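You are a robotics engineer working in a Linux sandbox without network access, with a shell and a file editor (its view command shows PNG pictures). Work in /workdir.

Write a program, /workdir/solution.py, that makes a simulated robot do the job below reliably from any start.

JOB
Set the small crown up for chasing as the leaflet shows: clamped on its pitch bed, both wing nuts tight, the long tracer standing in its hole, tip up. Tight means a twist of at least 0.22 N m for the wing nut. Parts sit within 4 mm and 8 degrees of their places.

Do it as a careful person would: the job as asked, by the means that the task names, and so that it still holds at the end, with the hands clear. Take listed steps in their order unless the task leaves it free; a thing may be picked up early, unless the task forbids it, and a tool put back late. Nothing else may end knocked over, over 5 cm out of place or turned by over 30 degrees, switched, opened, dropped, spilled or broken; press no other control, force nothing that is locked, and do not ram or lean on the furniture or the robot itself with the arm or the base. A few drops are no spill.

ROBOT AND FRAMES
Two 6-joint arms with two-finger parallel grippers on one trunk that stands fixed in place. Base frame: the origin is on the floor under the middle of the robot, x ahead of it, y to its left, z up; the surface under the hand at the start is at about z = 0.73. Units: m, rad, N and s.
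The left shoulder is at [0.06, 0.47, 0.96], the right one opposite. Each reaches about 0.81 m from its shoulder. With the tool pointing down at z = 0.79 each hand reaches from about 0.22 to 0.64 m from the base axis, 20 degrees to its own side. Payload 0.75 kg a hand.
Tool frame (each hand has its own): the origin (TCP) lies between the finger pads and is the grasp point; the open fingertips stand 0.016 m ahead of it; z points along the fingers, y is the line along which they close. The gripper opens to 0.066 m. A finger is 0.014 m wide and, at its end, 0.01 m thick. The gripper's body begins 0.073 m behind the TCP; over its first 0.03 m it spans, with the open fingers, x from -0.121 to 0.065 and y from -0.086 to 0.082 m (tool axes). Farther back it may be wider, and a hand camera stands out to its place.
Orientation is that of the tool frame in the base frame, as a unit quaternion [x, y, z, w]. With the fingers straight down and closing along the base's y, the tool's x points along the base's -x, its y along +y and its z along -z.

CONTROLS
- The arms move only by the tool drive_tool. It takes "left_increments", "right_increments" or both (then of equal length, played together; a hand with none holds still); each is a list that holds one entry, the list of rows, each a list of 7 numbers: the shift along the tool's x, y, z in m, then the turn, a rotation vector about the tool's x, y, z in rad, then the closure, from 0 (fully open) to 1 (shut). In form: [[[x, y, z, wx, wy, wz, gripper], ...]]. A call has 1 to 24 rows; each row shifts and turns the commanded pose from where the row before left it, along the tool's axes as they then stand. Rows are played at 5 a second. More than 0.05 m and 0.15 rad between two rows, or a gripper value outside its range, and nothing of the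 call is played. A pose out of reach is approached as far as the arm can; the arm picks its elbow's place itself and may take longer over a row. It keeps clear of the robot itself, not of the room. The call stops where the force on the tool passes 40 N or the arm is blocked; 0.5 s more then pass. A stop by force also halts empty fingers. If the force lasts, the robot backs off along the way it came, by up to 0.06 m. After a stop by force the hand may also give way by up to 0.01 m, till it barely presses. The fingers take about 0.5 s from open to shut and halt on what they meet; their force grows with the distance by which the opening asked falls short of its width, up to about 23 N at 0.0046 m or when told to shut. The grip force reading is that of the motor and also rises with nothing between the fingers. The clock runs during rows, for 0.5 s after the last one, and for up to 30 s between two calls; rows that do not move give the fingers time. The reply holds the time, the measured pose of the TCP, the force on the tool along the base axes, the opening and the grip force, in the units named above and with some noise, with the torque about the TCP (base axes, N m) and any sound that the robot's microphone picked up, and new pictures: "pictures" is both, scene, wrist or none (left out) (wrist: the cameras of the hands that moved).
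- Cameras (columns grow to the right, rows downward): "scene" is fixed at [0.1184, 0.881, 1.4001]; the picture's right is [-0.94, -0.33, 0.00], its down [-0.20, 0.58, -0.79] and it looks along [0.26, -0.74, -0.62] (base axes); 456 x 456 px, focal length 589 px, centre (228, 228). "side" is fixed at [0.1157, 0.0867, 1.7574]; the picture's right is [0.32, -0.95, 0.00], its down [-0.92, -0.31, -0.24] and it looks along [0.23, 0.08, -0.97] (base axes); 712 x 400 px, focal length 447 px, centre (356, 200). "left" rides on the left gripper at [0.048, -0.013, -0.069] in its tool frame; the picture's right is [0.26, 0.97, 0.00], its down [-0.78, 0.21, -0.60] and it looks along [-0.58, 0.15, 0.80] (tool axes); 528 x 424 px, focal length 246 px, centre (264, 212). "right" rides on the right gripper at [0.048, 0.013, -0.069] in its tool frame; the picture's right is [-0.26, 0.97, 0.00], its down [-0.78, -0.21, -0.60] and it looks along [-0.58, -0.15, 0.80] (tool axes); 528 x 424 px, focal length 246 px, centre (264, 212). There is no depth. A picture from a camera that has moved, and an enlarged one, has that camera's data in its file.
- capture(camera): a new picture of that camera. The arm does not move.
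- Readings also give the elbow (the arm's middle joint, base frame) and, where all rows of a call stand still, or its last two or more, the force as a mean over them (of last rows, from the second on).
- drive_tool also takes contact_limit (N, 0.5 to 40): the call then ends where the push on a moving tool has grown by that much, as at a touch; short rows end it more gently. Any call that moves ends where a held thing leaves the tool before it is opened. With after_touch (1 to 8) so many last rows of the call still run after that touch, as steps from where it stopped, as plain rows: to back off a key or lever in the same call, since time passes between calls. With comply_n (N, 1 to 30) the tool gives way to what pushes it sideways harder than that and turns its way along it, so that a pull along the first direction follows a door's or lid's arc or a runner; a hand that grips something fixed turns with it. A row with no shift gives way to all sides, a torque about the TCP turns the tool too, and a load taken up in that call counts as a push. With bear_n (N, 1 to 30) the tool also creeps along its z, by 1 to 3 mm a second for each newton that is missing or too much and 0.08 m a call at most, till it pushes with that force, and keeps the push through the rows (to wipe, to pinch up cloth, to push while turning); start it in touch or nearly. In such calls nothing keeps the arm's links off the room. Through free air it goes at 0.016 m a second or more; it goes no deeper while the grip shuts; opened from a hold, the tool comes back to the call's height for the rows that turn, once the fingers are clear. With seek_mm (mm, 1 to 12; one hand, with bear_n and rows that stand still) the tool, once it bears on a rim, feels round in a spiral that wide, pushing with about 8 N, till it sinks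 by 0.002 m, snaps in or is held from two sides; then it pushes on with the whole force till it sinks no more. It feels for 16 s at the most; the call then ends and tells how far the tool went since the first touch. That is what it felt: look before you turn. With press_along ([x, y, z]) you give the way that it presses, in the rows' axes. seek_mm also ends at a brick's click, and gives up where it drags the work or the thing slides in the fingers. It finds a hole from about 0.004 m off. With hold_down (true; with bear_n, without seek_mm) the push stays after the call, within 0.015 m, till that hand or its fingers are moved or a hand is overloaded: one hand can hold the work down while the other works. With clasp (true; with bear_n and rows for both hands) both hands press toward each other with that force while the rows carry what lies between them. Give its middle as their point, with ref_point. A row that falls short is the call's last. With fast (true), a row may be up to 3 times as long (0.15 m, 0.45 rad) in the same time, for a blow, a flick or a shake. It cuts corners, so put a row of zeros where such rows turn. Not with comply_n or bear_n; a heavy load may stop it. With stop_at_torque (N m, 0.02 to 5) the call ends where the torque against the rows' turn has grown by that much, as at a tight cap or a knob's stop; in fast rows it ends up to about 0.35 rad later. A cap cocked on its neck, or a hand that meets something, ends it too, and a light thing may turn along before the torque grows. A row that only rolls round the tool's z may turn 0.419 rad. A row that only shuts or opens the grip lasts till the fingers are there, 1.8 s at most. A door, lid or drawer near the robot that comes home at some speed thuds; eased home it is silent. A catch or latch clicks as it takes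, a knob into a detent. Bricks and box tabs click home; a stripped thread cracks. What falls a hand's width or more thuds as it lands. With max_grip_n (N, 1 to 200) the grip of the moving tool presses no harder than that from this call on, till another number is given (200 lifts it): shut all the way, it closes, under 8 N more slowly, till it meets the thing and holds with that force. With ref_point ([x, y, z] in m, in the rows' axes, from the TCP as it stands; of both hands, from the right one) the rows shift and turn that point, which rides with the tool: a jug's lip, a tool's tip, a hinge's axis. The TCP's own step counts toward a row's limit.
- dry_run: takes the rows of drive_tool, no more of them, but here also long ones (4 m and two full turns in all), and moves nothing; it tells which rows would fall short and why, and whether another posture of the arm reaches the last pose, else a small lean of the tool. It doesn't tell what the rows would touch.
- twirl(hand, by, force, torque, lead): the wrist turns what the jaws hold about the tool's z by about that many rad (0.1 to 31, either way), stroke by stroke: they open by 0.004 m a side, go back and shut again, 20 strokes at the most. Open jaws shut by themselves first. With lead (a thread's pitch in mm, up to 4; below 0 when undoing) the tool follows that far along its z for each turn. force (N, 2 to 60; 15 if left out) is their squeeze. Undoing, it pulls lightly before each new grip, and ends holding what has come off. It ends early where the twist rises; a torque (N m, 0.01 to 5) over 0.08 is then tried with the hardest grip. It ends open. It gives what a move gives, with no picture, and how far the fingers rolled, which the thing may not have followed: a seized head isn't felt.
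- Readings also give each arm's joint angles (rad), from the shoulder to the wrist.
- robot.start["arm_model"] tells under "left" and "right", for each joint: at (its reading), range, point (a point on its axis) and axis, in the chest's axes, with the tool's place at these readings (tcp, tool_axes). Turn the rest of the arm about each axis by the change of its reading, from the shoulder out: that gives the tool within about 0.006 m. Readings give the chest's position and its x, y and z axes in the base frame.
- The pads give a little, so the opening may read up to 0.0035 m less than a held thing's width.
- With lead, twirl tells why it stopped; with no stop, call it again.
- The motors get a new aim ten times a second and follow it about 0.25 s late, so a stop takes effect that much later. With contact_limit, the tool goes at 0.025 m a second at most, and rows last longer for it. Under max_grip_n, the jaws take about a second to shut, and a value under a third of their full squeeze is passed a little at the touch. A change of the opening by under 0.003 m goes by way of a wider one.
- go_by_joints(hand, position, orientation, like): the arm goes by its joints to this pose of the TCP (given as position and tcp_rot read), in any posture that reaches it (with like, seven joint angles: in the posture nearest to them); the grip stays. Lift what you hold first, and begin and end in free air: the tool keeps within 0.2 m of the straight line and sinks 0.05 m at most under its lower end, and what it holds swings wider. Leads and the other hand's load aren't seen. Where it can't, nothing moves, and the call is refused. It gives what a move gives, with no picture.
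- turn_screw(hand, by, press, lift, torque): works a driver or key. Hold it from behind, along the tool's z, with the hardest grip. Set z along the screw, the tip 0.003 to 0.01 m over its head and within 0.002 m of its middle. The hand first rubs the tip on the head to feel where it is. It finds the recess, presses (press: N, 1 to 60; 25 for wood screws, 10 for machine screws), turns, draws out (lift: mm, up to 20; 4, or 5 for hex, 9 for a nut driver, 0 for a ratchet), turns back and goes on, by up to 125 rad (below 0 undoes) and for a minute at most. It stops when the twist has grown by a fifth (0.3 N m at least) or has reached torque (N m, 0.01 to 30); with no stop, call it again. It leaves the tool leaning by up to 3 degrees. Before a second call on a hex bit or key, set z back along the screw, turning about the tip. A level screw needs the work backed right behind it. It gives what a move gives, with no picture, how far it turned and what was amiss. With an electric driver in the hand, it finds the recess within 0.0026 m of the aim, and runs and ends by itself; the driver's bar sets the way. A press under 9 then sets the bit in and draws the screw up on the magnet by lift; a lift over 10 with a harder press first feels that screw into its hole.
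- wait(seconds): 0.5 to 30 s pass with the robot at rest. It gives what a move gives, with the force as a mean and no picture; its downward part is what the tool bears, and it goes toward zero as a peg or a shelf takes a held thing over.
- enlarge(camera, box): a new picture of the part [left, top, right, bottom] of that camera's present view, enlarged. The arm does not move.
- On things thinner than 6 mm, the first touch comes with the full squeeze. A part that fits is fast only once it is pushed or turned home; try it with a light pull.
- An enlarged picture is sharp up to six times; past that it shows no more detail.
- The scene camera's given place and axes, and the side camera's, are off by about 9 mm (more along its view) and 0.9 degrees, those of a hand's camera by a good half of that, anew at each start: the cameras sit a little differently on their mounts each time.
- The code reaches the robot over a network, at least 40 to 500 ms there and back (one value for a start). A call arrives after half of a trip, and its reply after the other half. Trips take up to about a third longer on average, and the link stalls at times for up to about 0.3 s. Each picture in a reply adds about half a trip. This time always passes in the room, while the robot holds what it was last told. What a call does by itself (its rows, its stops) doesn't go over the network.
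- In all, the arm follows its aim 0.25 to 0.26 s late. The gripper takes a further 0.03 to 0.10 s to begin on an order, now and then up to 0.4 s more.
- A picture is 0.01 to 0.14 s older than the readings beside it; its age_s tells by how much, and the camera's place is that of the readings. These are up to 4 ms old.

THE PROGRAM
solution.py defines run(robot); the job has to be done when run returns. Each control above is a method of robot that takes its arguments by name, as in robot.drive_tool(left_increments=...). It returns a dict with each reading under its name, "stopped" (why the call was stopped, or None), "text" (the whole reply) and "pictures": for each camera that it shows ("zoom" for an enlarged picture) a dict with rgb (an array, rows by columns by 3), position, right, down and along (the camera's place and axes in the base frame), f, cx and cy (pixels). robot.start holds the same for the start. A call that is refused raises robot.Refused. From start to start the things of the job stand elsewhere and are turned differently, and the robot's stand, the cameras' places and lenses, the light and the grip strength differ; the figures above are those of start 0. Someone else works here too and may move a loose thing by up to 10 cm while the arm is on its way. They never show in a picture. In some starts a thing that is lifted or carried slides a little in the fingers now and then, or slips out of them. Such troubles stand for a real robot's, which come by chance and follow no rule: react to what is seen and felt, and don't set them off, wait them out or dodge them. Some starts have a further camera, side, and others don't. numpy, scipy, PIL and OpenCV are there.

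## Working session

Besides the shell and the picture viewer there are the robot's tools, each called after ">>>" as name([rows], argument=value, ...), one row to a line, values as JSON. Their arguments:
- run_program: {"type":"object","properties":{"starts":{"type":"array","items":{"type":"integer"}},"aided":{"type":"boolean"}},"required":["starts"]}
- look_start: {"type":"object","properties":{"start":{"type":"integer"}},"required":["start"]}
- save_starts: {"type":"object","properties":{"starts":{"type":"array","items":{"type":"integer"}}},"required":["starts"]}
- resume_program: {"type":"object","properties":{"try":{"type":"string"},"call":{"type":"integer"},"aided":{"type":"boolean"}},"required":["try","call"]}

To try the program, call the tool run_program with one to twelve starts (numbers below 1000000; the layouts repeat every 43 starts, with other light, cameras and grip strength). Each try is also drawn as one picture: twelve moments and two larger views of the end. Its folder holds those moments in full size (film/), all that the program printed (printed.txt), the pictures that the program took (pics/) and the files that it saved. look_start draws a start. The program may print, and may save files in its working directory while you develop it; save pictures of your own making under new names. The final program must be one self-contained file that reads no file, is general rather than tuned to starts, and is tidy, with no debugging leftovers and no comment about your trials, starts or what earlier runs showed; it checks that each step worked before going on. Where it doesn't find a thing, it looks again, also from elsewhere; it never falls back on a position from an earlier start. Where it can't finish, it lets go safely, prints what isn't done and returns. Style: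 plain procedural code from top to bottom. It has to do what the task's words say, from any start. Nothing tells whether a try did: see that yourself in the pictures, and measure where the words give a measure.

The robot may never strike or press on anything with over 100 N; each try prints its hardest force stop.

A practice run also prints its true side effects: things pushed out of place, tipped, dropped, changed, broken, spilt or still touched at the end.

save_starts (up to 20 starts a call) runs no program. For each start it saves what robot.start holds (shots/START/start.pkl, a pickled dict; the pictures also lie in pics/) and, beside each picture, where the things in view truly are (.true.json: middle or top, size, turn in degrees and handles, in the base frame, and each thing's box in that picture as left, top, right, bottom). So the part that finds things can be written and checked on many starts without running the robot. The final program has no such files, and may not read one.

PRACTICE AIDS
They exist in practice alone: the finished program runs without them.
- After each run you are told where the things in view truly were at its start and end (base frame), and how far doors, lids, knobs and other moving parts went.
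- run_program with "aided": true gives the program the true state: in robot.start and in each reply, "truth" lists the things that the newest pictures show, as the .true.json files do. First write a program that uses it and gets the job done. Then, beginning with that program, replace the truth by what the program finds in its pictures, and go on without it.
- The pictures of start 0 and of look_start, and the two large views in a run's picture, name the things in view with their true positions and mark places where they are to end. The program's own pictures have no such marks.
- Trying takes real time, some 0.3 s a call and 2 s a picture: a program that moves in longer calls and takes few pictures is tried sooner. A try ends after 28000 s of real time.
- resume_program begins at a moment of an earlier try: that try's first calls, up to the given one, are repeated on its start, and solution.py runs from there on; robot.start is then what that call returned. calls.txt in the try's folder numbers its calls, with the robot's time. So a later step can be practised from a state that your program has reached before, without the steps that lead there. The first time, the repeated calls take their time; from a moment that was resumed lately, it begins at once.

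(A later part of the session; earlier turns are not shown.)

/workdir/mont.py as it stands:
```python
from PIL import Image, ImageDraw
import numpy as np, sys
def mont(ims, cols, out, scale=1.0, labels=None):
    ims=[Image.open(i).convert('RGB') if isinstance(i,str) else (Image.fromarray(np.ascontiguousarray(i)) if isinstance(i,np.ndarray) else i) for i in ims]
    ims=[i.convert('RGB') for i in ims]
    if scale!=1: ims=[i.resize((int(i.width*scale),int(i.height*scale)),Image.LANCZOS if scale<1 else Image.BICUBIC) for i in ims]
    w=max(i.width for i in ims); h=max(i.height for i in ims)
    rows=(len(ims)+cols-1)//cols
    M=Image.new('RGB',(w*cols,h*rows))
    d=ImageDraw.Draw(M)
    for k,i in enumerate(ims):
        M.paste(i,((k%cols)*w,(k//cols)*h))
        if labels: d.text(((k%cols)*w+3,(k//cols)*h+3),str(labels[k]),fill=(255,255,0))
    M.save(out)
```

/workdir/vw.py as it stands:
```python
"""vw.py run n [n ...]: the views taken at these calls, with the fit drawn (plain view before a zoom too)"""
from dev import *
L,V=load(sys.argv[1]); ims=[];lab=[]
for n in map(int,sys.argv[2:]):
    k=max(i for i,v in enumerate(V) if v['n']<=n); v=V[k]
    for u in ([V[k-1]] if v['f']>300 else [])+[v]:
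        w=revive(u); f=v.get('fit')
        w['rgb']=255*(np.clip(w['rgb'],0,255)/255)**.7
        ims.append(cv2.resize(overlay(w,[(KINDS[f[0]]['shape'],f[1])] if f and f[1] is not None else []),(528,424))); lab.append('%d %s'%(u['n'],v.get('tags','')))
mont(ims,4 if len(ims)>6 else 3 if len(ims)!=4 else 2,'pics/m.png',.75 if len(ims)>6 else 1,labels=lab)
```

```bash
cd /workdir; cut -c1-230 runs/036_start6/dev.txt | sed -n '1,200p'
```

```text
#46  study bed s0.72 [ 85.  295.3  -1.7] [  0.3   0.2 -53.8] T[ 1.9 -1.8 -1.7] y-144.0 t0
#48  study crown s0.63 [-38.8 245.1  34.8] [ 9.  89.3 99.2] T[ 1.2  0.1 -0.2] y0.0 t90
#52  study bar s0.82 [  58.2 -326.4    2.5] [-2.1 -1.1  7. ] T[ 1.1 -0.2 -0.1] y-83.0 t0
#56  study nut s0.70 [181.3 -48.3  -0.1] [  0.1  -0.2 165.3] T[ 0.3 -1.3 -0.2] y-15.0 t0
#60  study other nut s0.72 [  55.8 -239.5    0.3] [-0.3 -0.  82.4] T[0.7 0.5 0.3] y-98.0 t0
#63  study tracer s0.54 [ 134.4 -284.2   25.6] [-174.5   81.1 -175. ] T[1.6 0.8 6.6] y-90.0 t90
CK ready call 63
#63 plan bed ('left', 'g25 w55', '[ 0.  24.5 23.7] [0. 0. 0.]', True, 3.4) 0.1s
#67  confirm bed True s0.75 moved [-0.7  1.3  0.7] [-0.2  0.8 -0.1] T[ 1.5 -0.4 -1. ] y-144.0 t0
#75   lower 7 [-0.  -0.7  0.6] [-0.4 -0.1  0. ] F [1.2, -2.0, 2.9]
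#78   held True s0.77 moved [ 0.  -0.2 -1.7] [-2.8  1.1 -0.7] gap 0.056 at [ 78.5 298.3  38. ] [ -0.1  -1.6 -53.8] T[-0.8  0.6  1. ] y-144.0 t1
#80   sight left True [ 0.2  0.6 -0.2 -1.4  1.   0.2]
#80   held True s0.73 moved [-1.  -0.7  0.7] [ 1.9 -0.5  0.3] gap 0.056 at [ 0.2 21.4 67.5] [-0.9  1.8  0.1] T[-1.4 -0.3 -0.5] y-90.0 t3
#95   lower 14 [-0.5 -1.1  0.8] [-0.9  0.1  0. ] F [-4.0, 4.2, 4.8]
#96   held True s0.75 moved [ 0.3 -0.   0.1] [0.2 0.8 0.4] gap 0.056 at [-0.6 23.7 23.5] [-0.2  0.4 -0.4] T[-1.5 -1.2 -0.5] y-90.0 t1
#100  confirm bed True s0.77 moved [ 0.  -1.  -1.2] [-0.3  0.1 -0.4] T[-0.9 -0.4 -1.5] y-90.0 t0
#100 SEAT bed left t 180.6
CK bed call 100
#100 plan crown ('left', 'g6 w57', '[ 0.  19.8 70.2] [-90.  90.   0.]', True, 3.8) 0.1s
#103  confirm crown True s0.54 moved [-1.5  1.5  0.5] [-0.3 -0.   0.2] T[0.6 1.6 0.3] y0.0 t90
#112   lower 8 [-1.  -0.1 -0.6] [-0.3  0.7 -0.1] F [0.1, 0.2, 3.0]
#115   held True s0.47 moved [-0.8 -1.1 -0.7] [-1.2 -0.8 -0. ] gap 0.0574 at [-43.  249.   76.8] [ 59.9  87.3 150.6] T[1.  2.  0.8] y6.0 t90
#117   sight left True [ 0.  -0.2 -0.   0.3  0.4 -0.1]
#117   held True s0.49 moved [-0.1 -0.  -0. ] [ 0.4 -0.  -0.2] gap 0.0574 at [ -0.3  19.7 115.9] [-111.8   89.7  -21.6] T[0.7 1.7 0.9] y-12.0 t89
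#130   lower 12 [1.3 0.1 1.6] [ 0.  -0.5  0.2] F [-0.4, -0.5, 5.9]
#131   held True s0.48 moved [ 0.  -0.1 -0.1] [-0.5 -0.1  0.3] gap 0.0574 at [ 1.4 19.9 70.9] [-5.  89.9 85. ] T[ 1.4  1.9 -0.1] y-11.0 t89
#134  confirm crown True s0.54 moved [-0.1 -0.9 -0.4] [-0.1  0.2 -0.1] T[-0.1  0.9 -0.2] y-9.0 t89
#134 SEAT crown left t 222.7
CK crown call 134
#134 plan bar ('right', 'g5 w24', '[-30.  -70.   34.6] [0. 0. 0.]', False, 6.4) 1.8s
#138  confirm bar True s0.68 moved [ 0.1 -0.5 -0.1] [-0.7 -0.  -0. ] T[ 1.3 -0.7 -0.2] y-83.0 t0
#146   lower 7 [-1.  -0.2 -0.6] [-0.4  1.  -0.1] F [-7.3, -4.1, 3.3]
#149   held True s0.68 moved [-0.3 -0.1 -1.8] [-1.6  0.7 -0.4] gap 0.0231 at [  57.2 -327.6   45.5] [-1.8  0.1  6.9] T[ 1.2 -0.4  0.9] y-83.0 t1
#149  put_down 
#151   held True s0.70 moved [ 0.   0.4 -0.2] [-0.9 -0.1 -0.2] gap 0.0231 at [-32.6 -69.5  78.8] [ 0.9 -0.   0.3] T[ 0.4 -0.5  0.2] y-90.0 t0
#165   lower 13 [-0.8 -0.6  1.5] [-0.8  0.4  0. ] F [-3.5, -6.8, 4.0]
#167 plan bar ('left', 'g5 w24', '[  0.  46. 103.] [0. 0. 0.]', True, 3.0) 0.0s
#171  confirm bar True s0.78 moved [-1.9 -0.3 -0.6] [-0.1 -0.8 -0. ] T[ 0.1 -0.3 -0.6] y-90.0 t0
#179   lower 7 [-1.2  1.7 -2.3] [ 0.   0.9 -0.1] F [-3.1, 5.0, 3.8]
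#182   held True s0.72 moved [-0.6 -1.1 -0.8] [-0.1  0.4  0.1] gap 0.0226 at [-32.7 -68.8  75.4] [ 0.6 -0.2 -0.3] T[ 0.3  0.1 -0.2] y-90.0 t1
#184   sight left True [ 0.   0.   0.  -0.2  0.  -0. ]
#184   held True s0.72 moved [0.  0.  0.3] [-0.1  0.1 -0. ] gap 0.0226 at [  1.8  48.7 147.1] [-0.1  0.2  0.4] T[ 0.8 -0.3 -0.5] y-90.0 t1
#199   lower 14 [ 0.7 -0.4  0.7] [-0.8  0.2  0. ] F [0.6, -1.1, 5.1]
#200   held True s0.72 moved [0.  0.1 0.4] [-0.2 -0.3  0.1] gap 0.0226 at [  0.7  45.6 102.3] [-0.6 -0.  -0.1] T[ 0.7 -0.3 -1.3] y-90.0 t1
#204  confirm bar True s0.76 moved [ 0.4 -0.5 -0.7] [ -0.8   0.4 179.9] T[ 0.4 -0.5 -0.3] y-90.0 t0
#204 SEAT bar left t 307.4
CK bar call 204
#204 plan nut ('left', 'g171 w3', '[ 68.   46.  122.5] [ 0.  0. 60.]', True, 7.6) 7.7s
#207  confirm nut True s0.65 moved [-0.6  1.1  0.8] [-0.1 -0.2  0. ] T[-0.3 -0.2  0.7] y-14.0 t0
#217   lower 9 [-0.1 -0.4  0.3] [-0.8 -0.  -0.5] F [-2.2, 3.4, 2.8]
#221   held True s0.41 moved [12.4 -0.6 -4.7] [-3.7 35.7 -5.7] gap 0.0027 at [162.5 -49.5  39.8] [ 17.2 -35.5 152. ] T[-9.6  1.5 -7.7] y-22.0 t18
#224   sight left False [0. 0. 0. 0. 0. 0.]
#225   held True s0.58 moved [-9.6 -0.8 -4.4] [  0.2 -43.2   0.9] gap 0.0027 at [ 69.   50.  176.5] [ 4.1 42.5 60. ] T[ 5.3 10.   0.5] y-127.0 t40
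#227   sight left True [-0.  -0.  -0.  -0.1  0.1  0.2]
#228   held True s0.64 moved [-0.5 -0.2  0.7] [ 0.4 -1.4  0.3] gap 0.0027 at [ 68.8  47.6 167.5] [ 0.2  1.4 60.1] T[2.  7.8 7.5] y-124.0 t4
#235   lower 6 [-0.1 -1.2  9.4] [-0.8 -0.1  0.2] F [3.1, -1.8, 3.0]
#237   held True s0.68 moved [-0.2  0.1  0.1] [-0.3  0.7 -0.1] gap 0.0027 at [ 67.9  44.6 130.9] [-0.8  0.1 60.4] T[2.8 7.7 7.9] y-124.0 t5
#240   sight left True [ 0.   0.1 -0.  -0.1 -0.   0.1]
#241   held True s0.59 moved [-0.3  0.3  0.4] [-0.8 -0.4  0.7] gap 0.0027 at [ 66.8  45.3 170.7] [-1.2  0.2 59.5] T[2.6 7.5 7.6] y-124.0 t5
#248   lower 6 [0.3 0.  9. ] [-0.9  1.  -0.2] F [-13.3, 7.8, 1.4]
#250   held True s0.62 moved [-0.2 -0.2  0.6] [ 1.1  0.2 -0.3] gap 0.0027 at [ 67.9  45.8 130. ] [ 1.5  1.  59.7] T[2.2 6.8 6.9] y-124.0 t3
#253   sight left True [ 0.1  0.  -0.1 -0.1  0.1  0.1]
#254   held True s0.71 moved [-0.3  0.2  0.3] [-0.2 -0.2 -0. ] gap 0.0027 at [ 71.2  47.8 167.6] [-0.3  0.2 60.4] T[2.1 5.9 6.6] y-124.0 t5
#264   lower 9 [ 0.5 -1.1  7.8] [-0.1 -0.8  0.3] F [-2.4, 1.8, 5.0]
#266   held True s0.58 moved [-1.  -0.1 -0.2] [ 0.4 -1.5  0.5] gap 0.003 at [ 69.1  44.2 129.9] [-0.4  1.1 59.6] T[2.1 5.5 6.8] y-125.0 t3
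#269   sight left True [ 0.   0.1 -0.  -0.   0.   0.1]
#270   held True s0.64 moved [-0.5  0.1 -0.1] [ 0.2 -0.3 -0.2] gap 0.003 at [ 71.1  46.9 170.2] [-0.4 -0.  60.5] T[2.  4.9 7.1] y-124.0 t5
#280   lower 9 [ 0.4 -1.1  8.3] [-0.1 -0.2  0. ] F [-2.9, 3.8, 6.0]
#282   held True s0.70 moved [-0.2  0.   0.1] [-0.4 -1.9 -0.1] gap 0.003 at [ 67.1  44.7 129.8] [-0.4  1.9 60.2] T[2.2 6.  6.7] y-125.0 t4
#285   sight left True [ 0.   0.1 -0.  -0.   0.   0. ]
#286   held True s0.57 moved [ 1.3 -0.  -1.9] [ 0.4  1.6 -1.2] gap 0.003 at [ 69.2  48.3 169.4] [ 0.5 -1.7 61. ] T[3.2 7.  8.4] y-125.0 t6
#296   lower 9 [-0.6  1.2  9.6] [-0.6 -0.1  0.1] F [-7.3, 5.3, 2.4]
#298   held True s0.57 moved [-0.2 -0.1  0.2] [-0.6  0.1  1. ] gap 0.003 at [ 67.1  48.2 130.9] [-1.3  0.4 59.4] T[3.  6.4 7.9] y-126.0 t5
#301   sight left True [-0.   0.  -0.  -0.1 -0.   0.1]
#302   held True s0.51 moved [-0.6 -0.1 -0.1] [ 0.6 -1.1  0.5] gap 0.003 at [ 68.1  47.1 167.9] [ 0.6  1.  59.6] T[2.3 6.2 7.9] y-125.0 t4
#312   lower 9 [-0.1 -0.8  9.8] [-0.6 -0.8  0.5] F [5.2, -3.8, 1.3]
#314   held True s0.64 moved [-0.5 -0.2  0.1] [-0.8 -1.7  0.5] gap 0.003 at [ 67.5  43.7 131.4] [-1.8  1.9 60.2] T[2.3 6.2 8.4] y-124.0 t6
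#315  put_down BACK
#318   held True s0.66 moved [-0.1 -0.   0.1] [-1.  -2.   1.8] gap 0.003 at [181.5  59.8  42.9] [ -1.1   1.9 179. ] T[-5.9 -1.4  8.8] y-4.0 t7
#330   lower 11 [-0.9  1.6 11.3] [0.3 0.6 0.2] F [0.6, -0.9, 1.0]
#334   held True s0.64 moved [-0.5 -0.  -0.2] [ 1.2  0.2 -0.5] gap 0.003 at [118.7 -33.   47. ] [  1.7   0.  149.9] T[-5.1  2.3  8.9] y-34.0 t9
#343   lower 8 [-1.   0.1  7.8] [-0.1  0.4 -0.2] F [-6.5, 5.3, 5.9]
#347   held True s0.45 moved [ 5.7  0.2 -4.9] [-1.2 10.6 -3.5] gap 0.003 at [ 49.9 -52.7  71.3] [  -1.6  -11.  -176.1] T[-11.    0.1   9. ] y-3.0 t2
#365   lower 17 [-0.7  1.8  9.7] [0.3 0.1 0.1] F [3.4, -4.0, 2.3]
#369   held FAIL s0.31 moved [0. 0. 0.] [0. 0. 0.] gap 0.003 at [183.4   1.6  46. ] [ -0.    0.3 150. ] T[-10.7   6.6   7.9] y-37.0 t10
#378   lower 8 [ 1.1 -1.1 10. ] [-0.2 -0.2  0.2] F [4.9, -3.5, 1.5]
#386   lower 6 [-0.1 -0.2 75.2] [ 0.  -0.2 -0.2] F [-1.6, 3.0, 16.0]
#388 plan nut ('left', 'g39 w17', '[ 68.   46.  122.5] [ 0.  0. 60.]', True, 6.1) 0.3s
#392  confirm nut FAIL s0.14 moved [  8.1 -10.9  -4. ] [-1.4 -2.1  3.5] T[199 -14  11] y-35.0 t0
#392  TAKE FAILED nut 0.0337
#395  study nut s0.69 [198.9 -15.   -0. ] [  0.3  -0.3 144.9] T[ 0.  -1.  -0.1] y-35.0 t0
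#395 plan nut ('left', 'g57 w17', '[ 68.   46.  122.5] [   0.    0. -165.]', True, 8.0) 6.7s
#398  confirm nut True s0.60 moved [-0.4  1.2  0.6] [ 0.   0.1 -0.1] T[-0.4  0.2  0.6] y-35.0 t0
#407   lower 8 [-0.1  0.1 27.4] [1.5 1.1 0.3] F [20.7, -18.2, 2.1]
#411  study nut s0.70 [199.  -14.7   0.1] [  0.1   0.3 144.9] T[-0.  -0.7  0. ] y-35.0 t0
#411  TAKE FAILED nut 0.0657
#411 plan nut ('left', 'g57 w17', '[ 68.   46.  122.5] [   0.    0. -165.]', True, 9.5) 4.9s
#414  confirm nut True s0.63 moved [-0.3  0.8  0.4] [-0.1  0.2 -0.1] T[-0.3  0.1  0.4] y-35.0 t0
#422   lower 7 [ 0.7 -0.9 29.9] [ 0.9  0.7 -0.2] F [11.5, -9.3, 9.4]
#426  study nut s0.69 [199.  -14.4   0.1] [  0.1   0.3 144.8] T[ 0.  -0.4  0.1] y-35.0 t0
#426  TAKE FAILED nut 0.066
#426 plan nut ('left', 'g57 w17', '[ 68.   46.  122.5] [   0.    0. -165.]', True, 11.0) 4.2s
#429  confirm nut True s0.62 moved [-0.7  0.8  0.4] [ 0.   0.5 -0.1] T[-0.6  0.4  0.4] y-35.0 t0
#433   lower 3 [ 2.8 -1.7 30.2] [-0.4  0.1  0.5] F [13.5, -9.6, 4.5]
#437  study nut s0.69 [198.8 -14.7   0.2] [  0.2   0.4 144.9] T[-0.3 -0.6  0.2] y-35.0 t0
#437  TAKE FAILED nut 0.0659
#437 plan nut ('left', 'g57 w17', '[ 68.   46.  122.5] [   0.    0. -165.]', True, 12.5) 5.0s
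#440  confirm nut True s0.60 moved [-0.5  1.   0.5] [ 0.1  0.5 -0.2] T[-0.7  0.4  0.7] y-35.0 t0
#450   lower 9 [-0.6  0.6 29. ] [ 1.5  0.8 -0.2] F [20.4, -14.5, 2.7]
#454  study nut s0.71 [198.6 -14.4   0.1] [  0.1   0.4 144.8] T[-0.4 -0.3  0.1] y-35.0 t0
#454  TAKE FAILED nut 0.066
#454 plan nut ('left', 'g57 w17', '[ 68.   46.  122.5] [   0.    0. -165.]', True, 14.1) 4.3s
#457  confirm nut True s0.60 moved [-0.3  0.8  0.4] [ 0.1  0.5 -0. ] T[-0.6  0.5  0.4] y-35.0 t0
#461   lower 3 [ 1.9 -1.6 30.3] [-0.6  0.3  0.9] F [6.2, -6.4, 8.3]
#465  study nut s0.70 [198.6 -14.5   0.1] [  0.1   0.3 144.8] T[-0.4 -0.4  0. ] y-35.0 t0
#465  TAKE FAILED nut 0.066
#465 plan nut ('left', 'g57 w17', '[ 68.   46.  122.5] [   0.    0. -165.]', True, 15.6) 7.6s
#468  confirm nut True s0.63 moved [-0.3  1.   0.7] [-0.1  0.3 -0.1] T[-0.7  0.6  0.7] y-35.0 t0
#477   lower 8 [-0.8  1.8 29.4] [1.8 1.  0.3] F [10.6, -10.2, 5.0]
#481  study nut s0.69 [198.5 -14.3  -0. ] [ -0.1  -0.3 -35.1] T[-0.5 -0.2 -0.1] y-35.0 t0
#481  TAKE FAILED nut 0.0658
#481 plan nut ('left', 'g44 w17', '[ 68.   46.  122.5] [ 0.  0. 15.]', True, 8.1) 4.3s
#484  confirm nut True s0.61 moved [-0.3  0.6  0.5] [ 0.1  0.4 -0.1] T[-0.7  0.4  0.5] y-35.0 t0
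#488   lower 3 [ 1.5 -1.1 31.5] [-0.7  0.2  0.8] F [3.8, -5.2, 9.7]
#492  study nut s0.69 [198.6 -14.3   0.2] [ -0.   -0.1 -35.2] T[-0.4 -0.2  0.2] y-35.0 t0
#492  TAKE FAILED nut 0.0659
#492 plan nut ('left', 'g44 w17', '[ 68.   46.  122.5] [ 0.  0. 15.]', True, 9.5) 7.1s
#495  confirm nut True s0.63 moved [-0.3  0.6  0.5] [-0.4  0.  -0. ] T[-0.7  0.4  0.7] y-35.0 t0
#499   lower 3 [ 1.4 -2.  29.5] [0.5 0.1 0.5] F [-6.3, 2.5, 10.9]
#503  study nut s0.71 [198.5 -14.4   0.2] [ -0.1  -0.4 -35.1] T[-0.5 -0.3  0.2] y-35.0 t0
#503  TAKE FAILED nut 0.0657
#503 plan nut ('left', 'g44 w17', '[ 68.   46.  122.5] [ 0.  0. 15.]', True, 11.0) 5.1s
#506  confirm nut True s0.61 moved [-0.5  1.1  0.3] [ 0.1  0.5 -0.1] T[-0.9  0.7  0.5] y-35.0 t0
#515   lower 8 [-0.2  0.4 26.7] [2.  1.  0.2] F [19.0, -15.7, 3.3]
#519  study nut s0.69 [198.4 -14.2   0.1] [ -0.   -0.2 -35.1] T[-0.6 -0.2  0.1] y-35.0 t0
#519  TAKE FAILED nut 0.0658
#519 plan nut ('left', 'g44 w17', '[ 68.   46.  122.5] [ 0.  0. 15.]', True, 12.6) 5.4s
#522  confirm nut True s0.59 moved [-0.5  0.7  0.5] [-0.1  0.3 -0.1] T[-1.   0.5  0.5] y-35.0 t0
#530   lower 7 [-0.  -0.3 29.9] [ 1.3  0.3 -0.2] F [17.7, -14.7, 7.1]
#534  study nut s0.69 [198.3 -14.2   0.1] [  0.1   0.1 144.9] T[-0.7 -0.2  0.1] y-35.0 t0
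#534  TAKE FAILED nut 0.0658
#534 plan nut ('left', 'g57 w17', '[ 68.   46.  122.5] [   0.    0. -165.]', True, 17.0) 5.7s
#537  confirm nut True s0.61 moved [-0.1  0.9  0.6] [ 0.   0.4 -0.1] T[-0.8  0.7  0.7] y-35.0 t0
#546   lower 8 [ 0.7 -0.9 26.2] [ 1.5  0.4 -0.2] F [16.0, -12.5, 6.5]
#550  study nut s0.70 [198.3 -14.    0.3] [ -0.1  -0.5 -35.1] T[0.2 0.1 0.3] y-35.0 t0
#550  TAKE FAILED nut 0.066
#550 plan nut ('left', 'g84 w3', '[ 68.   46.  122.5] [0. 0. 0.]', True, 7.7) 6.0s
#553  confirm nut True s0.63 moved [0.  0.5 0.3] [0.4 0.6 0.1] T[0.4 0.6 0.6] y-35.0 t0
#560   lower 6 [-0.8  0.2 -0.2] [0.1 0.3 0.1] F [-10.1, 6.7, 3.3]
#564   held FAIL s0.26 moved [0. 0. 0.] [0. 0. 0.] gap 0.0028 at [193.  -15.6  39. ] [-15.3  -0.  -43.9] T[-3.   2.5 -1.5] y-41.0 t17
#564  put_down BACK
#567   held FAIL s0.26 moved [0. 0. 0.] [0. 0. 0.] gap 0.0028 at [197.1 -15.1  45. ] [  0.    0.  -35.3] T[-2.9  1.9 -2.1] y-35.0 t8
#576   lower 8 [1.4 0.6 0. ] [-0.1 -0.3  0.2] F [-7.2, 5.6, 4.4]
#578 SEAT nut FAILED t 796.1
CK nut call 578
RESULT a wing nut is not on its stud and tight calls 579 t 800.5
```

```bash
cd /workdir; cut -c1-200 runs/036_start26/dev.txt | sed -n '1,200p'
```

```text
#46  study bed s0.69 [ 82.3 234.3  -2. ] [  0.1   0.5 110.9] T[ 1.2 -1.5 -2. ] y21.0 t0
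#48  study crown s0.58 [-39.4 245.5  35.8] [-18.7  89.6  71.2] T[0.6 0.5 0.8] y0.0 t90
#52  study bar s0.77 [162.8 -94.2   2.5] [ -0.    0.4 -59.4] T[ 0.8  0.8 -0.1] y30.0 t0
#55  study nut s0.75 [  48.5 -243.3    0.3] [  0.1   0.4 117.4] T[0.5 0.7 0.2] y-62.0 t0
#57  study other nut s0.03 NONE [  68. -214.   11.] T[  48 -244   11] y-62.0 t0
#59  study other nut s0.00 NONE [ 137. -124.   11.] T[  48 -244   11] y-62.0 t0
#61  study other nut s0.04 NONE [  77. -220.   11.] T[  48 -244   11] y-62.0 t0
#64  study other nut s0.76 [ -90.8 -299.3   -0.9] [-0.3 -0.1 -5.1] T[ 0.2 -1.2 -1. ] y175.0 t0
#67  study tracer s0.68 [ 133.3 -284.8   19. ] [35.8 88.4 36. ] T[ 0.5  0.2 -0. ] y-90.0 t90
CK ready call 67
#67 plan bed ('left', 'g25 w55', '[ 0.  24.5 23.7] [0. 0. 0.]', True, 3.5) 0.1s
#70  confirm bed True s0.77 moved [0.2 1.9 3.6] [0.4 0.5 0.1] T[1.5 0.3 1.6] y21.0 t0
#78   lower 7 [-0.7 -0.  -0.8] [0.3 0.  0.1] F [-6.8, 4.3, 2.0]
#81   held True s0.78 moved [ 0.7 -0.8 -0.5] [ 0.2 -0.1  0.1] gap 0.056 at [ 79.8 236.9  40.6] [  0.5  -0.7 111.1] T[ 1.  -0.2  1.6] y21.0 t1
#83   sight left True [ 0.1 -0.1  0.1 -0.9  0.1  0.3]
#83   held True s0.80 moved [-0.8 -0.1  0.4] [ 0.1 -1.4  0.1] gap 0.056 at [-4.1 23.3 65.6] [-0.9  0.4 -0.4] T[ 0.   1.6 -0.4] y-90.0 t1
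#97   lower 13 [0.4 1.2 1.1] [ 0.2 -0.1  0.1] F [-2.1, 4.5, 5.3]
#98   held True s0.80 moved [-0.4  0.   0.1] [-0.1 -0.8  0. ] gap 0.056 at [ 0.4 25.4 23.6] [-0.5 -0.1  0.1] T[-0.6  1.5 -0.4] y-90.0 t0
#101  confirm bed True s0.74 moved [ 0.9 -0.3  0.5] [-0.9 -0.2  0.2] T[-0.2  0.4  0.2] y-90.0 t0
#101 SEAT bed left t 183.7
CK bed call 101
#101 plan crown ('left', 'g6 w57', '[ 0.  19.8 70.2] [-90.  90.   0.]', True, 3.8) 0.2s
#104  confirm crown True s0.51 moved [-0.6  2.  -1.2] [-1.3 -0.1 -0.3] T[ 1.   2.5 -0.4] y0.0 t90
#113   lower 8 [ 1.2 -1.1  0.8] [-0.9  0.1 -0. ] F [0.9, -1.4, 2.5]
#116   held True s0.45 moved [-1.  -1.  -1.7] [ 2.7 -0.8 -0.9] gap 0.0576 at [-40.3 249.6  77.7] [-90.1  87.3  -0.2] T[1.7 2.6 0.7] y1.0 t90
#118   sight left True [-0.1  0.1  0.  -0.3  0.8 -0.3]
#118   held True s0.50 moved [-0.   0.   0.2] [ 0.9  0.1 -0.1] gap 0.0576 at [ -0.7  20.9 114.2] [-91.6  89.3  -1.7] T[1.3 2.9 0.2] y70.0 t90
#132   lower 13 [1.6 1.  0.8] [ 0.2 -0.2  0.2] F [-2.1, 3.5, 5.4]
#133   held True s0.44 moved [ 0.8 -0.   0.3] [-1.8 -1.3  0.4] gap 0.0576 at [ 1.6 20.1 69.5] [ 47.4  87.8 137.4] T[ 1.6  2.1 -0.5] y-177.0 t90
#136  confirm crown True s0.55 moved [ 0.5 -1.5  0.4] [ 0.3 -0.1  0.8] T[-0.5  0.3  0.6] y-179.0 t90
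#136 SEAT crown left t 235.5
CK crown call 136
#136 plan bar ('right', 'g17 w24', '[  0.  46. 103.] [  0.   0. 180.]', True, 5.7) 0.0s
#139  confirm bar True s0.84 moved [-0.4  0.3  1.3] [-0.2 -0.4 -0.1] T[0.4 1.1 1.3] y31.0 t0
#146   lower 6 [-0.7 -1.  -1.8] [-0.1  0.1 -0.4] F [-13.9, -9.4, 2.4]
#149   held True s0.67 moved [-0.8 -0.3 -0.3] [ 0.3 -0.2  0. ] gap 0.023 at [161.7 -94.2  49.7] [  0.1  -0.  -59.6] T[0.7 1.8 1.1] y30.0 t0
#151   sight right True [ 0.1 -0.1 -0.   0.1  0.2  0.2]
#151   held True s0.68 moved [ 0.  -0.3  0.9] [ 0.2 -0.1 -0.1] gap 0.023 at [ -2.4  45.6 143.2] [   0.6   -0.1 -179.8] T[ 0.6 -0.3 -0.4] y-90.0 t0
#173   lower 21 [0.3 0.5 0.8] [ 1.3 -0.5  0.1] F [1.0, 4.6, 9.9]
#174   held True s0.75 moved [ 0.3 -0.   0.6] [-0.1  0.7  0.1] gap 0.023 at [  0.1  46.4 102.1] [  -1.4   -0.2 -180. ] T[ 0.1  0.3 -1.5] y-90.0 t2
#177  confirm bar True s0.80 moved [-0.2 -0.1 -0.4] [-0.  -0.4  0. ] T[-0.2 -0.1  0. ] y-90.0 t0
#177 SEAT bar right t 283.8
CK bar call 177
#177 plan nut ('right', 'g28 w17', '[ 68.   46.  122.5] [ 0.  0. 60.]', True, 4.3) 0.1s
#180  confirm nut True s0.61 moved [ 0.5 -0.6  0.8] [-0.2 -0.5 -0.1] T[0.9 0.2 1. ] y-62.0 t0
#189   lower 8 [ 0.1  0.1 -0.3] [ 0.5 -0.4  0. ] F [-1.8, -0.2, 2.5]
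#193   held True s0.69 moved [-0.6 -0.4  0.8] [-0.3 -0.3  0.1] gap 0.0164 at [  45.3 -245.6   43.3] [  0.3   0.6 117.4] T[0.3 1.5 0.3] y-62.0 t1
#195   sight right True [ 0.  -0.1 -0.   0.1  0.  -0. ]
#196   held True s0.64 moved [0.3 0.  0.2] [-0.   0.9  0. ] gap 0.0164 at [ 65.5  45.2 161.4] [-0.   1.7 60.4] T[-0.3  0.5  0.4] y-120.0 t1
#209   lower 12 [ 0.2 -0.1  1.7] [ 0.7 -0.2 -0.2] F [-4.2, -4.1, 0.5]
#211   held True s0.64 moved [-0.1  0.1  0.1] [-0.2  0.9 -2.2] gap 0.016 at [ 68.2  46.  123.2] [-0.4  0.2 61.9] T[0.2 0.1 1.1] y-118.0 t0
#215  confirm nut True s0.60 moved [-0.2 -0.3  1. ] [   0.6    0.  -177.8] T[-0.2 -0.3  1.4] y-118.0 t0
#215 SEAT nut right t 321.1
CK nut call 215
#217     see True s0.74 [ 67.8  46.2 122.6] [-0.7  0.1 62.1] T[0.  0.  0.6] y-118.0 t0
#226   lower 8 [-0.2 -0.3 -1.6] [0.1 0.1 0.1] F [11.0, 13.9, -0.5]
#232    stroke [ 67.8  45.7 133. ] -0.16>2.89 tw 0.06 see True s0.75 [ 67.9  46.4 121.9] [ -0.4   0.7 110.3] T[ 0.   0.  -0.1] y111.0 t0
#239    stroke [ 67.   46.5 135.8] -1.00>2.90 tw 0.03 see True s0.73 [ 67.9  46.1 121.7] [ -0.7   0.4 109.6] T[0.  0.  0.7] y-70.0 t0
#245    stroke [ 69.6  45.8 133.4] -1.00>2.89 tw 0.10 see True s0.75 [ 67.8  46.2 121. ] [ -0.5   0.6 110.4] T[ 0.   0.  -0.1] y111.0 t0
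#251    stroke [ 68.6  46.3 132.1] -0.99>2.90 tw 0.04 see True s0.75 [ 68.   46.3 120.3] [ -0.6   0.6 110.4] T[0.  0.  0.3] y-69.0 t0
#258    stroke [ 67.5  46.2 131.7] -0.99>2.90 tw 0.02 see True s0.76 [ 68.   45.9 119.4] [ -0.3   0.6 110.1] T[0.  0.  0.4] y110.0 t0
#266    stroke [ 70.2  44.3 132.8] -0.99>2.89 tw 0.07 see True s0.74 [ 67.8  46.1 118.7] [ -0.5   0.4 115.1] T[ 0.   0.  -0.3] y-65.0 t0
#273    stroke [ 66.7  46.7 130.2] -1.00>2.89 tw 0.04 see True s0.74 [ 68.   46.  118.4] [ -0.5   0.3 112.4] T[0.  0.  0.3] y112.0 t0
#280    stroke [ 68.2  46.9 130. ] -1.01>2.90 tw 0.07 see True s0.74 [ 68.1  46.1 117.9] [ -0.4   0.4 111.1] T[ 0.   0.  -0.1] y-69.0 t0
#287    stroke [ 68.7  46.5 132.2] -1.00>2.90 tw 0.00 see True s0.72 [ 68.   46.2 116.9] [ -0.5   0.2 109.7] T[ 0.   0.  -0.1] y110.0 t0
#294    stroke [ 69.1  46.8 128.7] -1.00>2.89 tw -0.02 see True s0.75 [ 67.7  46.5 116.4] [ -0.4   0.2 113. ] T[0.  0.  0.4] y-67.0 t0
#302    stroke [ 68.8  46.3 130.2] -1.00>2.89 tw 0.08 see True s0.73 [ 68.1  46.1 115.4] [ -0.2   0.5 113.7] T[ 0.   0.  -0.7] y114.0 t0
#310    stroke [ 66.7  45.  131. ] -0.99>2.89 tw -0.06 see True s0.76 [ 68.2  46.3 115.1] [ -0.4   0.6 115.8] T[0.  0.  0.1] y-64.0 t0
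  [316 drive_tool] STOP stopped in row 14 (right hand): the torque grew by the amount asked; the commanded pose is now the measured one
#322    stroke [ 69.5  46.4 131.8] -1.09>1.20 tw 0.85 see True s0.74 [ 67.4  45.6 114.4] [-0.4 -0.2 30.8] T[ 0.   0.  -0.7] y-149.0 t0
#323 TIGHTEN nut True t 495.9
CK tight_nut call 323
#323 plan other nut ('right', 'g12 w40', '[-68.   46.  122.5] [  0.   0. 105.]', True, 3.5) 0.2s
#327  confirm other nut True s0.64 moved [0.4 1.4 0.9] [0.6 0.  0.1] T[ 0.6  0.1 -0.1] y175.0 t0
#336   lower 8 [-0.8 -0.9 -1.4] [0.2 0.5 0.1] F [-3.2, -2.6, 2.2]
#340   held True s0.68 moved [-0.6 -0.6  0.2] [ 0.4 -0.4  0.5] gap 0.0394 at [ -92.9 -298.4   41.9] [ 0.6  0.3 -5.7] T[ 1.2  0.5 -0.2] y174.0 t1
#342   sight right True [-0.2  0.3  0.   0.1 -0.3  0. ]
#343   held True s0.59 moved [-0.  -0.3  0. ] [-0.4  0.1 -0.5] gap 0.0394 at [-69.2  43.  162.1] [  0.4   1.3 105.5] T[-1.2  1.2 -1. ] y-75.0 t1
#354   lower 10 [-0.8  1.2  0.8] [ 1.  -0.3  0.3] F [2.4, 7.9, 3.4]
#356   held True s0.59 moved [-0.4  0.5  0. ] [-1.5 -1.  -0.2] gap 0.0394 at [-69.   46.6 122.2] [  0.4   0.6 105.3] T[-0.9  0.8  0.2] y-75.0 t0
#360  confirm other nut True s0.60 moved [-0.2 -0.3 -0.2] [-0.4 -0.2  0.1] T[-0.2 -0.2  0.3] y-75.0 t0
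#360 SEAT other nut right t 533.5
CK other_nut call 360
#362     see True s0.76 [-68.2  46.  122.2] [ -0.2  -0.  104.8] T[0.  0.  0.2] y-75.0 t0
#370   lower 7 [-1.3 -1.1 -3.1] [-0.2  0.4 -0. ] F [7.3, 18.0, -0.2]
#376    stroke [-69.3  44.9 131.1] -0.71>2.89 tw -0.00 see True s0.72 [-68.1  46.  121.7] [ -0.2   0.6 125. ] T[ 0.   0.  -0.3] y125.0 t0
#382    stroke [-67.2  45.5 135.9] -1.00>2.90 tw 0.03 see True s0.73 [-68.   46.1 120.9] [  0.1   0.6 128.8] T[ 0.   0.  -0.1] y-51.0 t0
#391    stroke [-67.5  46.9 131.9] -1.13>2.89 tw 0.07 see True s0.69 [-68.1  46.4 120.6] [  0.1   0.4 128.1] T[ 0.   0.  -0.4] y128.0 t0
#398    stroke [-67.7  47.8 132.3] -1.11>2.90 tw 0.02 see True s0.68 [-68.1  46.2 119.8] [  0.    0.9 129.5] T[ 0.   0.  -0.3] y-51.0 t0
#406    stroke [-69.   46.5 129.3] -1.14>2.89 tw 0.05 see True s0.70 [-68.2  46.3 119. ] [ -0.3   0.6 121.7] T[ 0.  0. -0.] y122.0 t0
#413    stroke [-67.9  46.1 129.6] -1.00>2.89 tw 0.07 see True s0.73 [-68.   46.3 118.4] [ -0.2   0.4 127.4] T[ 0.   0.  -0.7] y-53.0 t0
#421    stroke [-68.   42.8 129.8] -1.00>2.89 tw 0.03 see True s0.68 [-68.   46.1 117.7] [ -0.3   0.8 117.6] T[ 0.   0.  -0.4] y117.0 t0
#428    stroke [-68.3  46.7 130.7] -1.01>2.89 tw 0.07 see True s0.71 [-68.   46.2 117.2] [ -0.    1.2 122.1] T[ 0.   0.  -0.8] y-58.0 t0
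#436    stroke [-67.4  45.9 128.5] -1.00>2.90 tw 0.02 see True s0.71 [-68.3  45.9 116.4] [  0.1   0.5 128.9] T[ 0.   0.  -0.7] y129.0 t0
#444    stroke [-69.6  46.2 128.3] -1.13>2.90 tw 0.08 see True s0.71 [-68.1  46.1 115.9] [ -0.    0.6 128.9] T[ 0.   0.  -0.2] y-51.0 t0
#452    stroke [-68.8  45.3 125.7] -1.12>2.89 tw 0.04 see True s0.67 [-68.3  46.1 114.9] [  0.2   0.5 129.6] T[ 0.   0.  -1.1] y130.0 t0
#460    stroke [-66.6  45.9 128. ] -1.14>2.89 tw 0.07 see True s0.73 [-68.   46.3 114.6] [ -0.1   0.4 127.7] T[ 0.   0.  -0.5] y-52.0 t0
  [465 drive_tool] STOP stopped in row 9 (right hand): the torque grew by the amount asked; the commanded pose is now the measured one
#470    stroke [-69.4  46.6 128. ] -1.11>0.45 tw 0.47 see True s0.71 [-68.8  45.8 114.1] [-0.3 -0.2 83.8] T[ 0.   0.  -0.9] y-97.0 t0
#471 TIGHTEN other nut True t 709.8
CK tight_other_nut call 471
#471  TRAVEL FAILED right [ 66.1  43.6 186. ] [  6.  -14.9  29.3] [ 0.95  1.    0.39 -0.01  1.46  0.41] no route
#471 TIGHTEN nut FAILED t 709.8
CK tight_nut call 471
RESULT the first wing nut has come loose calls 474 t 717.7
```

```bash
cd /workdir; cut -c1-200 runs/036_start18/dev.txt | grep -v "stroke" | sed -n '30,100p'
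```

```text
#141   held True s0.59 moved [-0.  -0.   0.3] [-0.1 -0.7  0. ] gap 0.0558 at [-0.9 24.7 68.7] [-0.7  0.  -0.1] T[ 0.1 -2.1  0.7] y-90.0 t1
#156   lower 14 [ 0.2 -1.2  2.2] [-0.4 -0.2 -0.3] F [-7.4, 6.4, 3.0]
#157   held True s0.66 moved [ 0.1 -0.2 -0.2] [ 0.2  0.5 -0.1] gap 0.0558 at [ 1.2 23.4 24.9] [ 0.1  0.  -0.4] T[ 0.2 -1.6  0.9] y-90.0 t0
#160  confirm bed True s0.83 moved [ 0.5 -0.5  0.5] [ 0.5  0.  -0.1] T[-0.5 -1.1  0.2] y-90.0 t0
#160 SEAT bed left t 263.3
CK bed call 160
#160 plan crown ('left', 'g11 w57', '[ 0.  19.8 70.2] [-90.  90.   0.]', True, 4.1) 0.1s
#162  confirm crown True s0.59 moved [-0.9 -0.   0.4] [-0.1 -0.2  0.6] T[0.2 0.3 1.1] y0.0 t90
#171   lower 8 [ 0.2  0.1 -0.4] [-0.  -0.4 -0.1] F [1.5, -1.1, 3.5]
#174   held True s0.59 moved [-1.1  0.8  0.2] [ 0.1  0.8 -0.3] gap 0.0576 at [-42.2 247.   77. ] [ 6.7 88.2 97.6] T[ 0.8 -1.   1. ] y11.0 t91
#176   sight left True [ 0.1  0.  -0.1 -0.   0.2 -0.3]
#176   held True s0.55 moved [0.3 0.  0.2] [-0.   0.3  0. ] gap 0.0576 at [ -1.7  19.7 116.3] [ 11.1  89.4 101.1] T[ 0.3 -1.3  0.3] y-21.0 t89
#190   lower 13 [ 0.9 -0.1  1.5] [-0.5 -0.1  0.1] F [-5.7, 6.1, -0.4]
#191   held True s0.58 moved [0.3 0.1 0.3] [-0.3  2.1 -0.2] gap 0.0576 at [ 1.  19.9 70.3] [-12.6  88.3  77.7] T[-0.  -0.1  0.3] y0.0 t90
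#194  confirm crown True s0.60 moved [0.3 1.5 0.6] [ 1.5 -0.4  0.2] T[0.3 0.3 0.8] y0.0 t90
#194 SEAT crown left t 304.9
CK crown call 194
#194 plan bar ('right', 'g29 w24', '[  0.  46. 103.] [0. 0. 0.]', True, 5.8) 0.1s
#197  confirm bar True s0.84 moved [-0.1  0.3  0.6] [0.2 0.1 0. ] T[ 0.6 -0.4  0.1] y125.0 t0
#205   lower 7 [0.8 0.1 0.8] [-0.  -0.6  0.1] F [-4.5, -3.6, 3.2]
#208   held True s0.71 moved [-0.1  0.4 -0.9] [0.9 0.6 0.2] gap 0.0228 at [ 101.9 -210.    44.8] [   2.8   -0.5 -144.4] T[0.8 0.2 0.2] y126.0 t0
#210   sight right True [-0.2  0.  -0.1  0.5 -0.2 -0.1]
#210   held True s0.82 moved [-0.2  0.  -0.2] [ 0.   0.  -0.1] gap 0.0228 at [  1.5  48.  150.6] [ 0.6 -0.2  0. ] T[0.5 0.  1. ] y-90.0 t2
#230   lower 19 [1.4 0.1 2. ] [ 0.7 -0.7 -0.3] F [0.7, 1.3, 5.8]
#231   held True s0.81 moved [-1.1 -0.1  0.1] [ 0.2 -0.2 -0.2] gap 0.0229 at [  0.3  46.1 103.8] [ 0.9 -0.5 -0. ] T[0.2 0.1 0.2] y-90.0 t1
#234  confirm bar True s0.75 moved [-1.3  0.7 -0.5] [ 0.6 -0.6 -0.1] T[-1.4  0.6 -0.1] y-90.0 t0
#234 SEAT bar right t 355.0
CK bar call 234
#234 plan other nut ('right', 'g14 w40', '[ 68.   46.  122.5] [  0.   0. 120.]', True, 3.7) 0.1s
#237  confirm other nut True s0.70 moved [0.3 0.5 0.4] [0.3 0.5 0.1] T[0.5 0.1 0.5] y152.0 t0
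#245   lower 7 [-1.7 -1.3 -0.8] [-0.2  0.5 -0.1] F [-5.2, -4.1, 2.3]
#249   held True s0.78 moved [ 0.  -0.1  0.1] [ 1.2 -0.3  0.3] gap 0.0392 at [ -53.4 -246.2   43.1] [ -0.1  -0.2 -28.6] T[ 0.6 -0.2  0.1] y151.0 t0
#251   sight right True [-0.   0.1  0.   0.1 -0.1  0.1]
#252   held True s0.73 moved [ 0.3  0.1 -0.4] [-0.1 -0.2  0. ] gap 0.0392 at [ 67.3  43.6 165.2] [  0.7   0.3 119.4] T[ 0.4 -0.3  1.2] y-61.0 t1
#265    wiggle sank 0.1 [3.3, 3.4, 4.3]
#268   lower 15 [ 0.8 -0.5  2.7] [0.6 0.  0.3] F [-6.5, -10.9, -4.7]
#270   held True s0.76 moved [-0.   0.2  0.6] [-0.5  0.  -0.5] gap 0.0392 at [ 69.   45.4 123.6] [ -0.3   0.1 120.5] T[ 1.  -0.6  0.5] y-60.0 t0
#273   sight right True [ 0.   0.  -0.   0.  -0.1  0. ]
#274   held True s0.75 moved [-0.  -0.1  0.1] [ 0.1 -0.1  0.1] gap 0.0392 at [ 68.1  45.9 167.3] [  0.2  -0.3 120.1] T[ 1.2 -0.1  0.2] y-60.0 t0
#285   lower 10 [ 1.4 -0.5  1.8] [-0.2 -0.5 -0.5] F [7.5, 8.2, 8.7]
#287   held True s0.76 moved [-0.1 -0.  -0. ] [ 0.6 -0.4 -0.2] gap 0.0396 at [ 69.3  45.5 123.3] [  0.   -0.  119.9] T[ 1.3 -0.5  1.2] y-60.0 t0
#291  confirm other nut True s0.65 moved [ 0.3 -0.2  0.5] [ -0.3   0.4 179.9] T[ 0.3 -0.2  0.9] y-60.0 t0
#291 SEAT other nut right t 417.6
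CK other_nut call 291
#293     see True s0.72 [ 68.4  46.1 122.6] [ -0.2  -0.  119.6] T[0.  0.  0.5] y-60.0 t0
#304   lower 10 [1.6 0.7 0. ] [ 0.7 -0.4  0. ] F [12.1, 13.7, 0.9]
  [382 drive_tool] STOP stopped in row 1 (right hand): the held thing left the tool; the commanded pose is now the measured one
  [390 drive_tool] STOP stopped in row 6 (right hand): the torque grew by the amount asked; the commanded pose is now the measured one
  [393 drive_tool] STOP stopped in row 1 (right hand): the held thing left the tool; the commanded pose is now the measured one
#397 TIGHTEN other nut True t 602.0
CK tight_other_nut call 397
#397 plan nut ('right', 'g186 w40', '[-68.   46.  122.5] [  0.   0. 180.]', True, 7.3) 8.5s
#401  confirm nut True s0.57 moved [-0.4 -0.1  0.8] [-1.1  0.1 -1.5] T[-0.1 -1.   0.2] y-3.0 t98
#409   lower 7 [ 0.8 -0.2 -0. ] [-0.5 -0.9 -1. ] F [-2.8, 0.5, 4.7]
#413   held True s0.74 moved [-0.1  0.7  0.7] [-7.1  0.4  3.3] gap 0.0394 at [ -32.1 -386.9   38.1] [97.2  6.4 -2. ] T[ 0.4 -0.7 -0.3] y-2.0 t98
#416   sight right True [-0.1  0.1  0.1  0.5 -0.3  0.3]
#417   held True s0.69 moved [ 0.1 -0.   0.3] [-0.5 -0.2  0.1] gap 0.0394 at [-71.9  45.8 163. ] [  0.7  -0.  179.6] T[ 0.1 -0.1 -1.1] y180.0 t1
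#428    wiggle sank 0.2 [-3.3, -2.6, 6.8]
#430    wiggle sank 0.0 [0.8, -1.0, 8.0]
#431   lower 13 [1.  0.7 3.1] [ 2.3  0.7 -0. ] F [2.9, 3.6, 2.6]
#432   LOST nut [-67.  46.  15.]
#432   held FAIL s0.69 moved [0. 0. 0.] [0. 0. 0.] gap 0.003 at [-67.   46.7 124.6] [  -2.3   -0.7 -180. ] T[ 2.2 -5.7  0.5] y99.0 t1
Traceback (most recent call last):
  File "solution.py", line 1783, in run
    main(robot)
    ~~~~^^^^^^^
  File "solution.py", line 1870, in main
    fault = fault or clamp_crown() or fasten_nuts() or stand_tracer()
                                      ~~~~~~~~~~~^^
  File "solution.py", line 1735, in fasten_nuts
    if first is None or fasten(studs[0]) is None:
```

```bash
cd /workdir; cat dev.py; python3 vw.py 036_start6 221 225 228 237 564 567
```

```text
import glob,os,pickle,sys
for f in sorted(glob.glob('/workdir/src/[a-y]_*.py')): exec(compile(open(f).read(),f,'exec'))
from mont import mont
from plot import plot
import devlib as dl
from vis0 import pics
np.set_printoptions(precision=3,suppress=True,linewidth=200)
def overlay(view,items,scale=1,cols=((0,255,0),(255,0,255),(0,255,255),(255,255,0),(255,0,0))):
    im=cv2.resize(np.clip(view['rgb'],0,255).astype(np.uint8),None,fx=scale,fy=scale,interpolation=cv2.INTER_CUBIC)
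    for k,(shape,pose) in enumerate(items):
        px=edge_points(view,shape,pose,3/scale)[0]
        for u,v in np.round((px+.5)*scale-.5).astype(int): im[v,u]=cols[k%len(cols)]
    return im
def offline_calib(s,n=None):
    """calibrate ARMS from cams.pkl sightings of start s"""
    out=pickle.load(open('cams.pkl','rb'))[s]
    st=pickle.load(open(f'shots/{s}/start.pkl','rb')); set_up_arms(st); B=out[0]['B']
    for h in HANDS:
        ARMS[h]['foot']=inv(B)@ARMS[h]['foot']
        for o in [o for o in out if o['h']==h and o['sc']>.68 and o['n']>200][:n]:
            C=shift(*-ARMS[h]['shoulder'])@B@o['C0']
            w=np.linalg.inv(np.linalg.inv(o['info'])+WOBBLE)
            ARMS[h]['sightings'].append(((o['q'],inv(links(h,o['q'])[-1])@C),o['C'],w))
        learn_errors(h); learn_errors(h)
def offview(p):
    h=p['cam']; NOW.update(p['r']); q=read_angles(h)
    return make_view(p,true_camera(h,(q,inv(links(h,q)[-1])@read_camera(h,p)),ARMS[h]['errors']))
import fit0
def sheet(p,C,O,U,V,ur,vr,res=.0002,grid=.01,gam=.6): return fit0.sheet(p,C,O,U,V,ur,vr,res,grid,gam)
def offview(p):
    h=p['cam']; NOW.update(p['r']); q=read_angles(h)
    v=make_view(p,true_camera(h,(q,inv(links(h,q)[-1])@read_camera(h,p)),ARMS[h]['errors']))
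    v['hiding']=fingers_at(v['camera']@inv(mount(h)),NOW[h+'_finger_gap']); return v
def true_poses(s,th=None):
    from tab2 import truth
    c=[t for t in truth(s) if t['name']=='chasing clamp'][0]['centre']; out=[]
    for t in th or truth(s):
        A=shift(*(np.array(t['centre'])-[c[0],c[1],.745])); y=t.get('yaw',0)*DEG
        if t['name']=='pitch bed': out.append(('bed',A@spin(2,y+90*DEG)@shift(z=-.015)))
        if t['name']=='clamp bar': out.append(('bar',A@spin(2,y+90*DEG)@shift(z=-.0045)))
        if t['name']=='wing nut': out.append(('nut',A@spin(2,y)@shift(z=-.011)))
        if t['name']=='long tracer': out.append(('tracer',A@spin(1,90*DEG)))
        if t['name'].startswith('small pitch'): out.append(('crown',A@spin(2,y)@spin(0,-90*DEG)))
    return out
SHAPES=dict(bed=BED,bar=BAR,nut=NUT,tracer=TRACER,crown=CROWN)
def crop(v,shape,pose,size=300,pad=1.15,gam=.7,extra=[]):
    px=project(v,apply(pose,np.vstack([p['corners'] for p in shape]))); c=(px.min(0)+px.max(0))/2; k=size/((px.max(0)-px.min(0)).max()*pad)
    M=np.array([[k,0,size/2-k*c[0]],[0,k,size/2-k*c[1]]])
    w=dict(v,rgb=255*(np.clip(cv2.warpAffine(v['rgb'],M,(size,size),flags=cv2.INTER_CUBIC),0,255)/255)**gam,f=v['f']*k,centre=v['centre']*k+M[:,2])
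    return overlay(w,[(shape,pose)]+extra)
def load(run):
    L,V=pickle.load(open(f'/workdir/runs/{run}/log.pkl','rb'))
    for v in V:
        if v['rgb'].ndim<3: v['rgb']=cv2.imdecode(v['rgb'],1)
    return L,V
def revive(V,late=None,old=False):
    """view from a harness record; late = record whose calibration is used"""
    h=V['hand']; C=late or V
    ARMS.setdefault(h,dict(held=None)).update(errors=C['errors'],foot=C['foot'],mount=V['mount'],board=V['board'],held=None); ARMS.setdefault(OTHER[h],dict(held=None))
    NOW[h+'_finger_gap']=V['gap']; v=make_view(V,None); v['shot']=V['shot']; aim_view(h,v); v['board']=V['board'].copy()
    if not V.get('new'): v['board'][1]-=v['board'][0]
    return v
def rect(v,frame,xs,ys,res=.00025,gam=.6,grid_=.01):
    P=apply(frame,grid(xs,ys,0,res)); im=255*(np.clip(sample(v['rgb'],project(v,P)),0,255)/255)**gam
    im=np.ascontiguousarray(im.astype(np.uint8))
    if grid_:
        for x in np.arange(np.ceil(xs[0]/grid_),xs[1]/grid_):
            for y in np.arange(np.ceil(ys[0]/grid_),ys[1]/grid_):
                cv2.circle(im,(int(round((y*grid_-ys[0])/res)),int(round((x*grid_-xs[0])/res))),2 if x==0 or y==0 else 1,(0,255,0) if x==0 or y==0 else (255,255,0),-1)
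    return im
```

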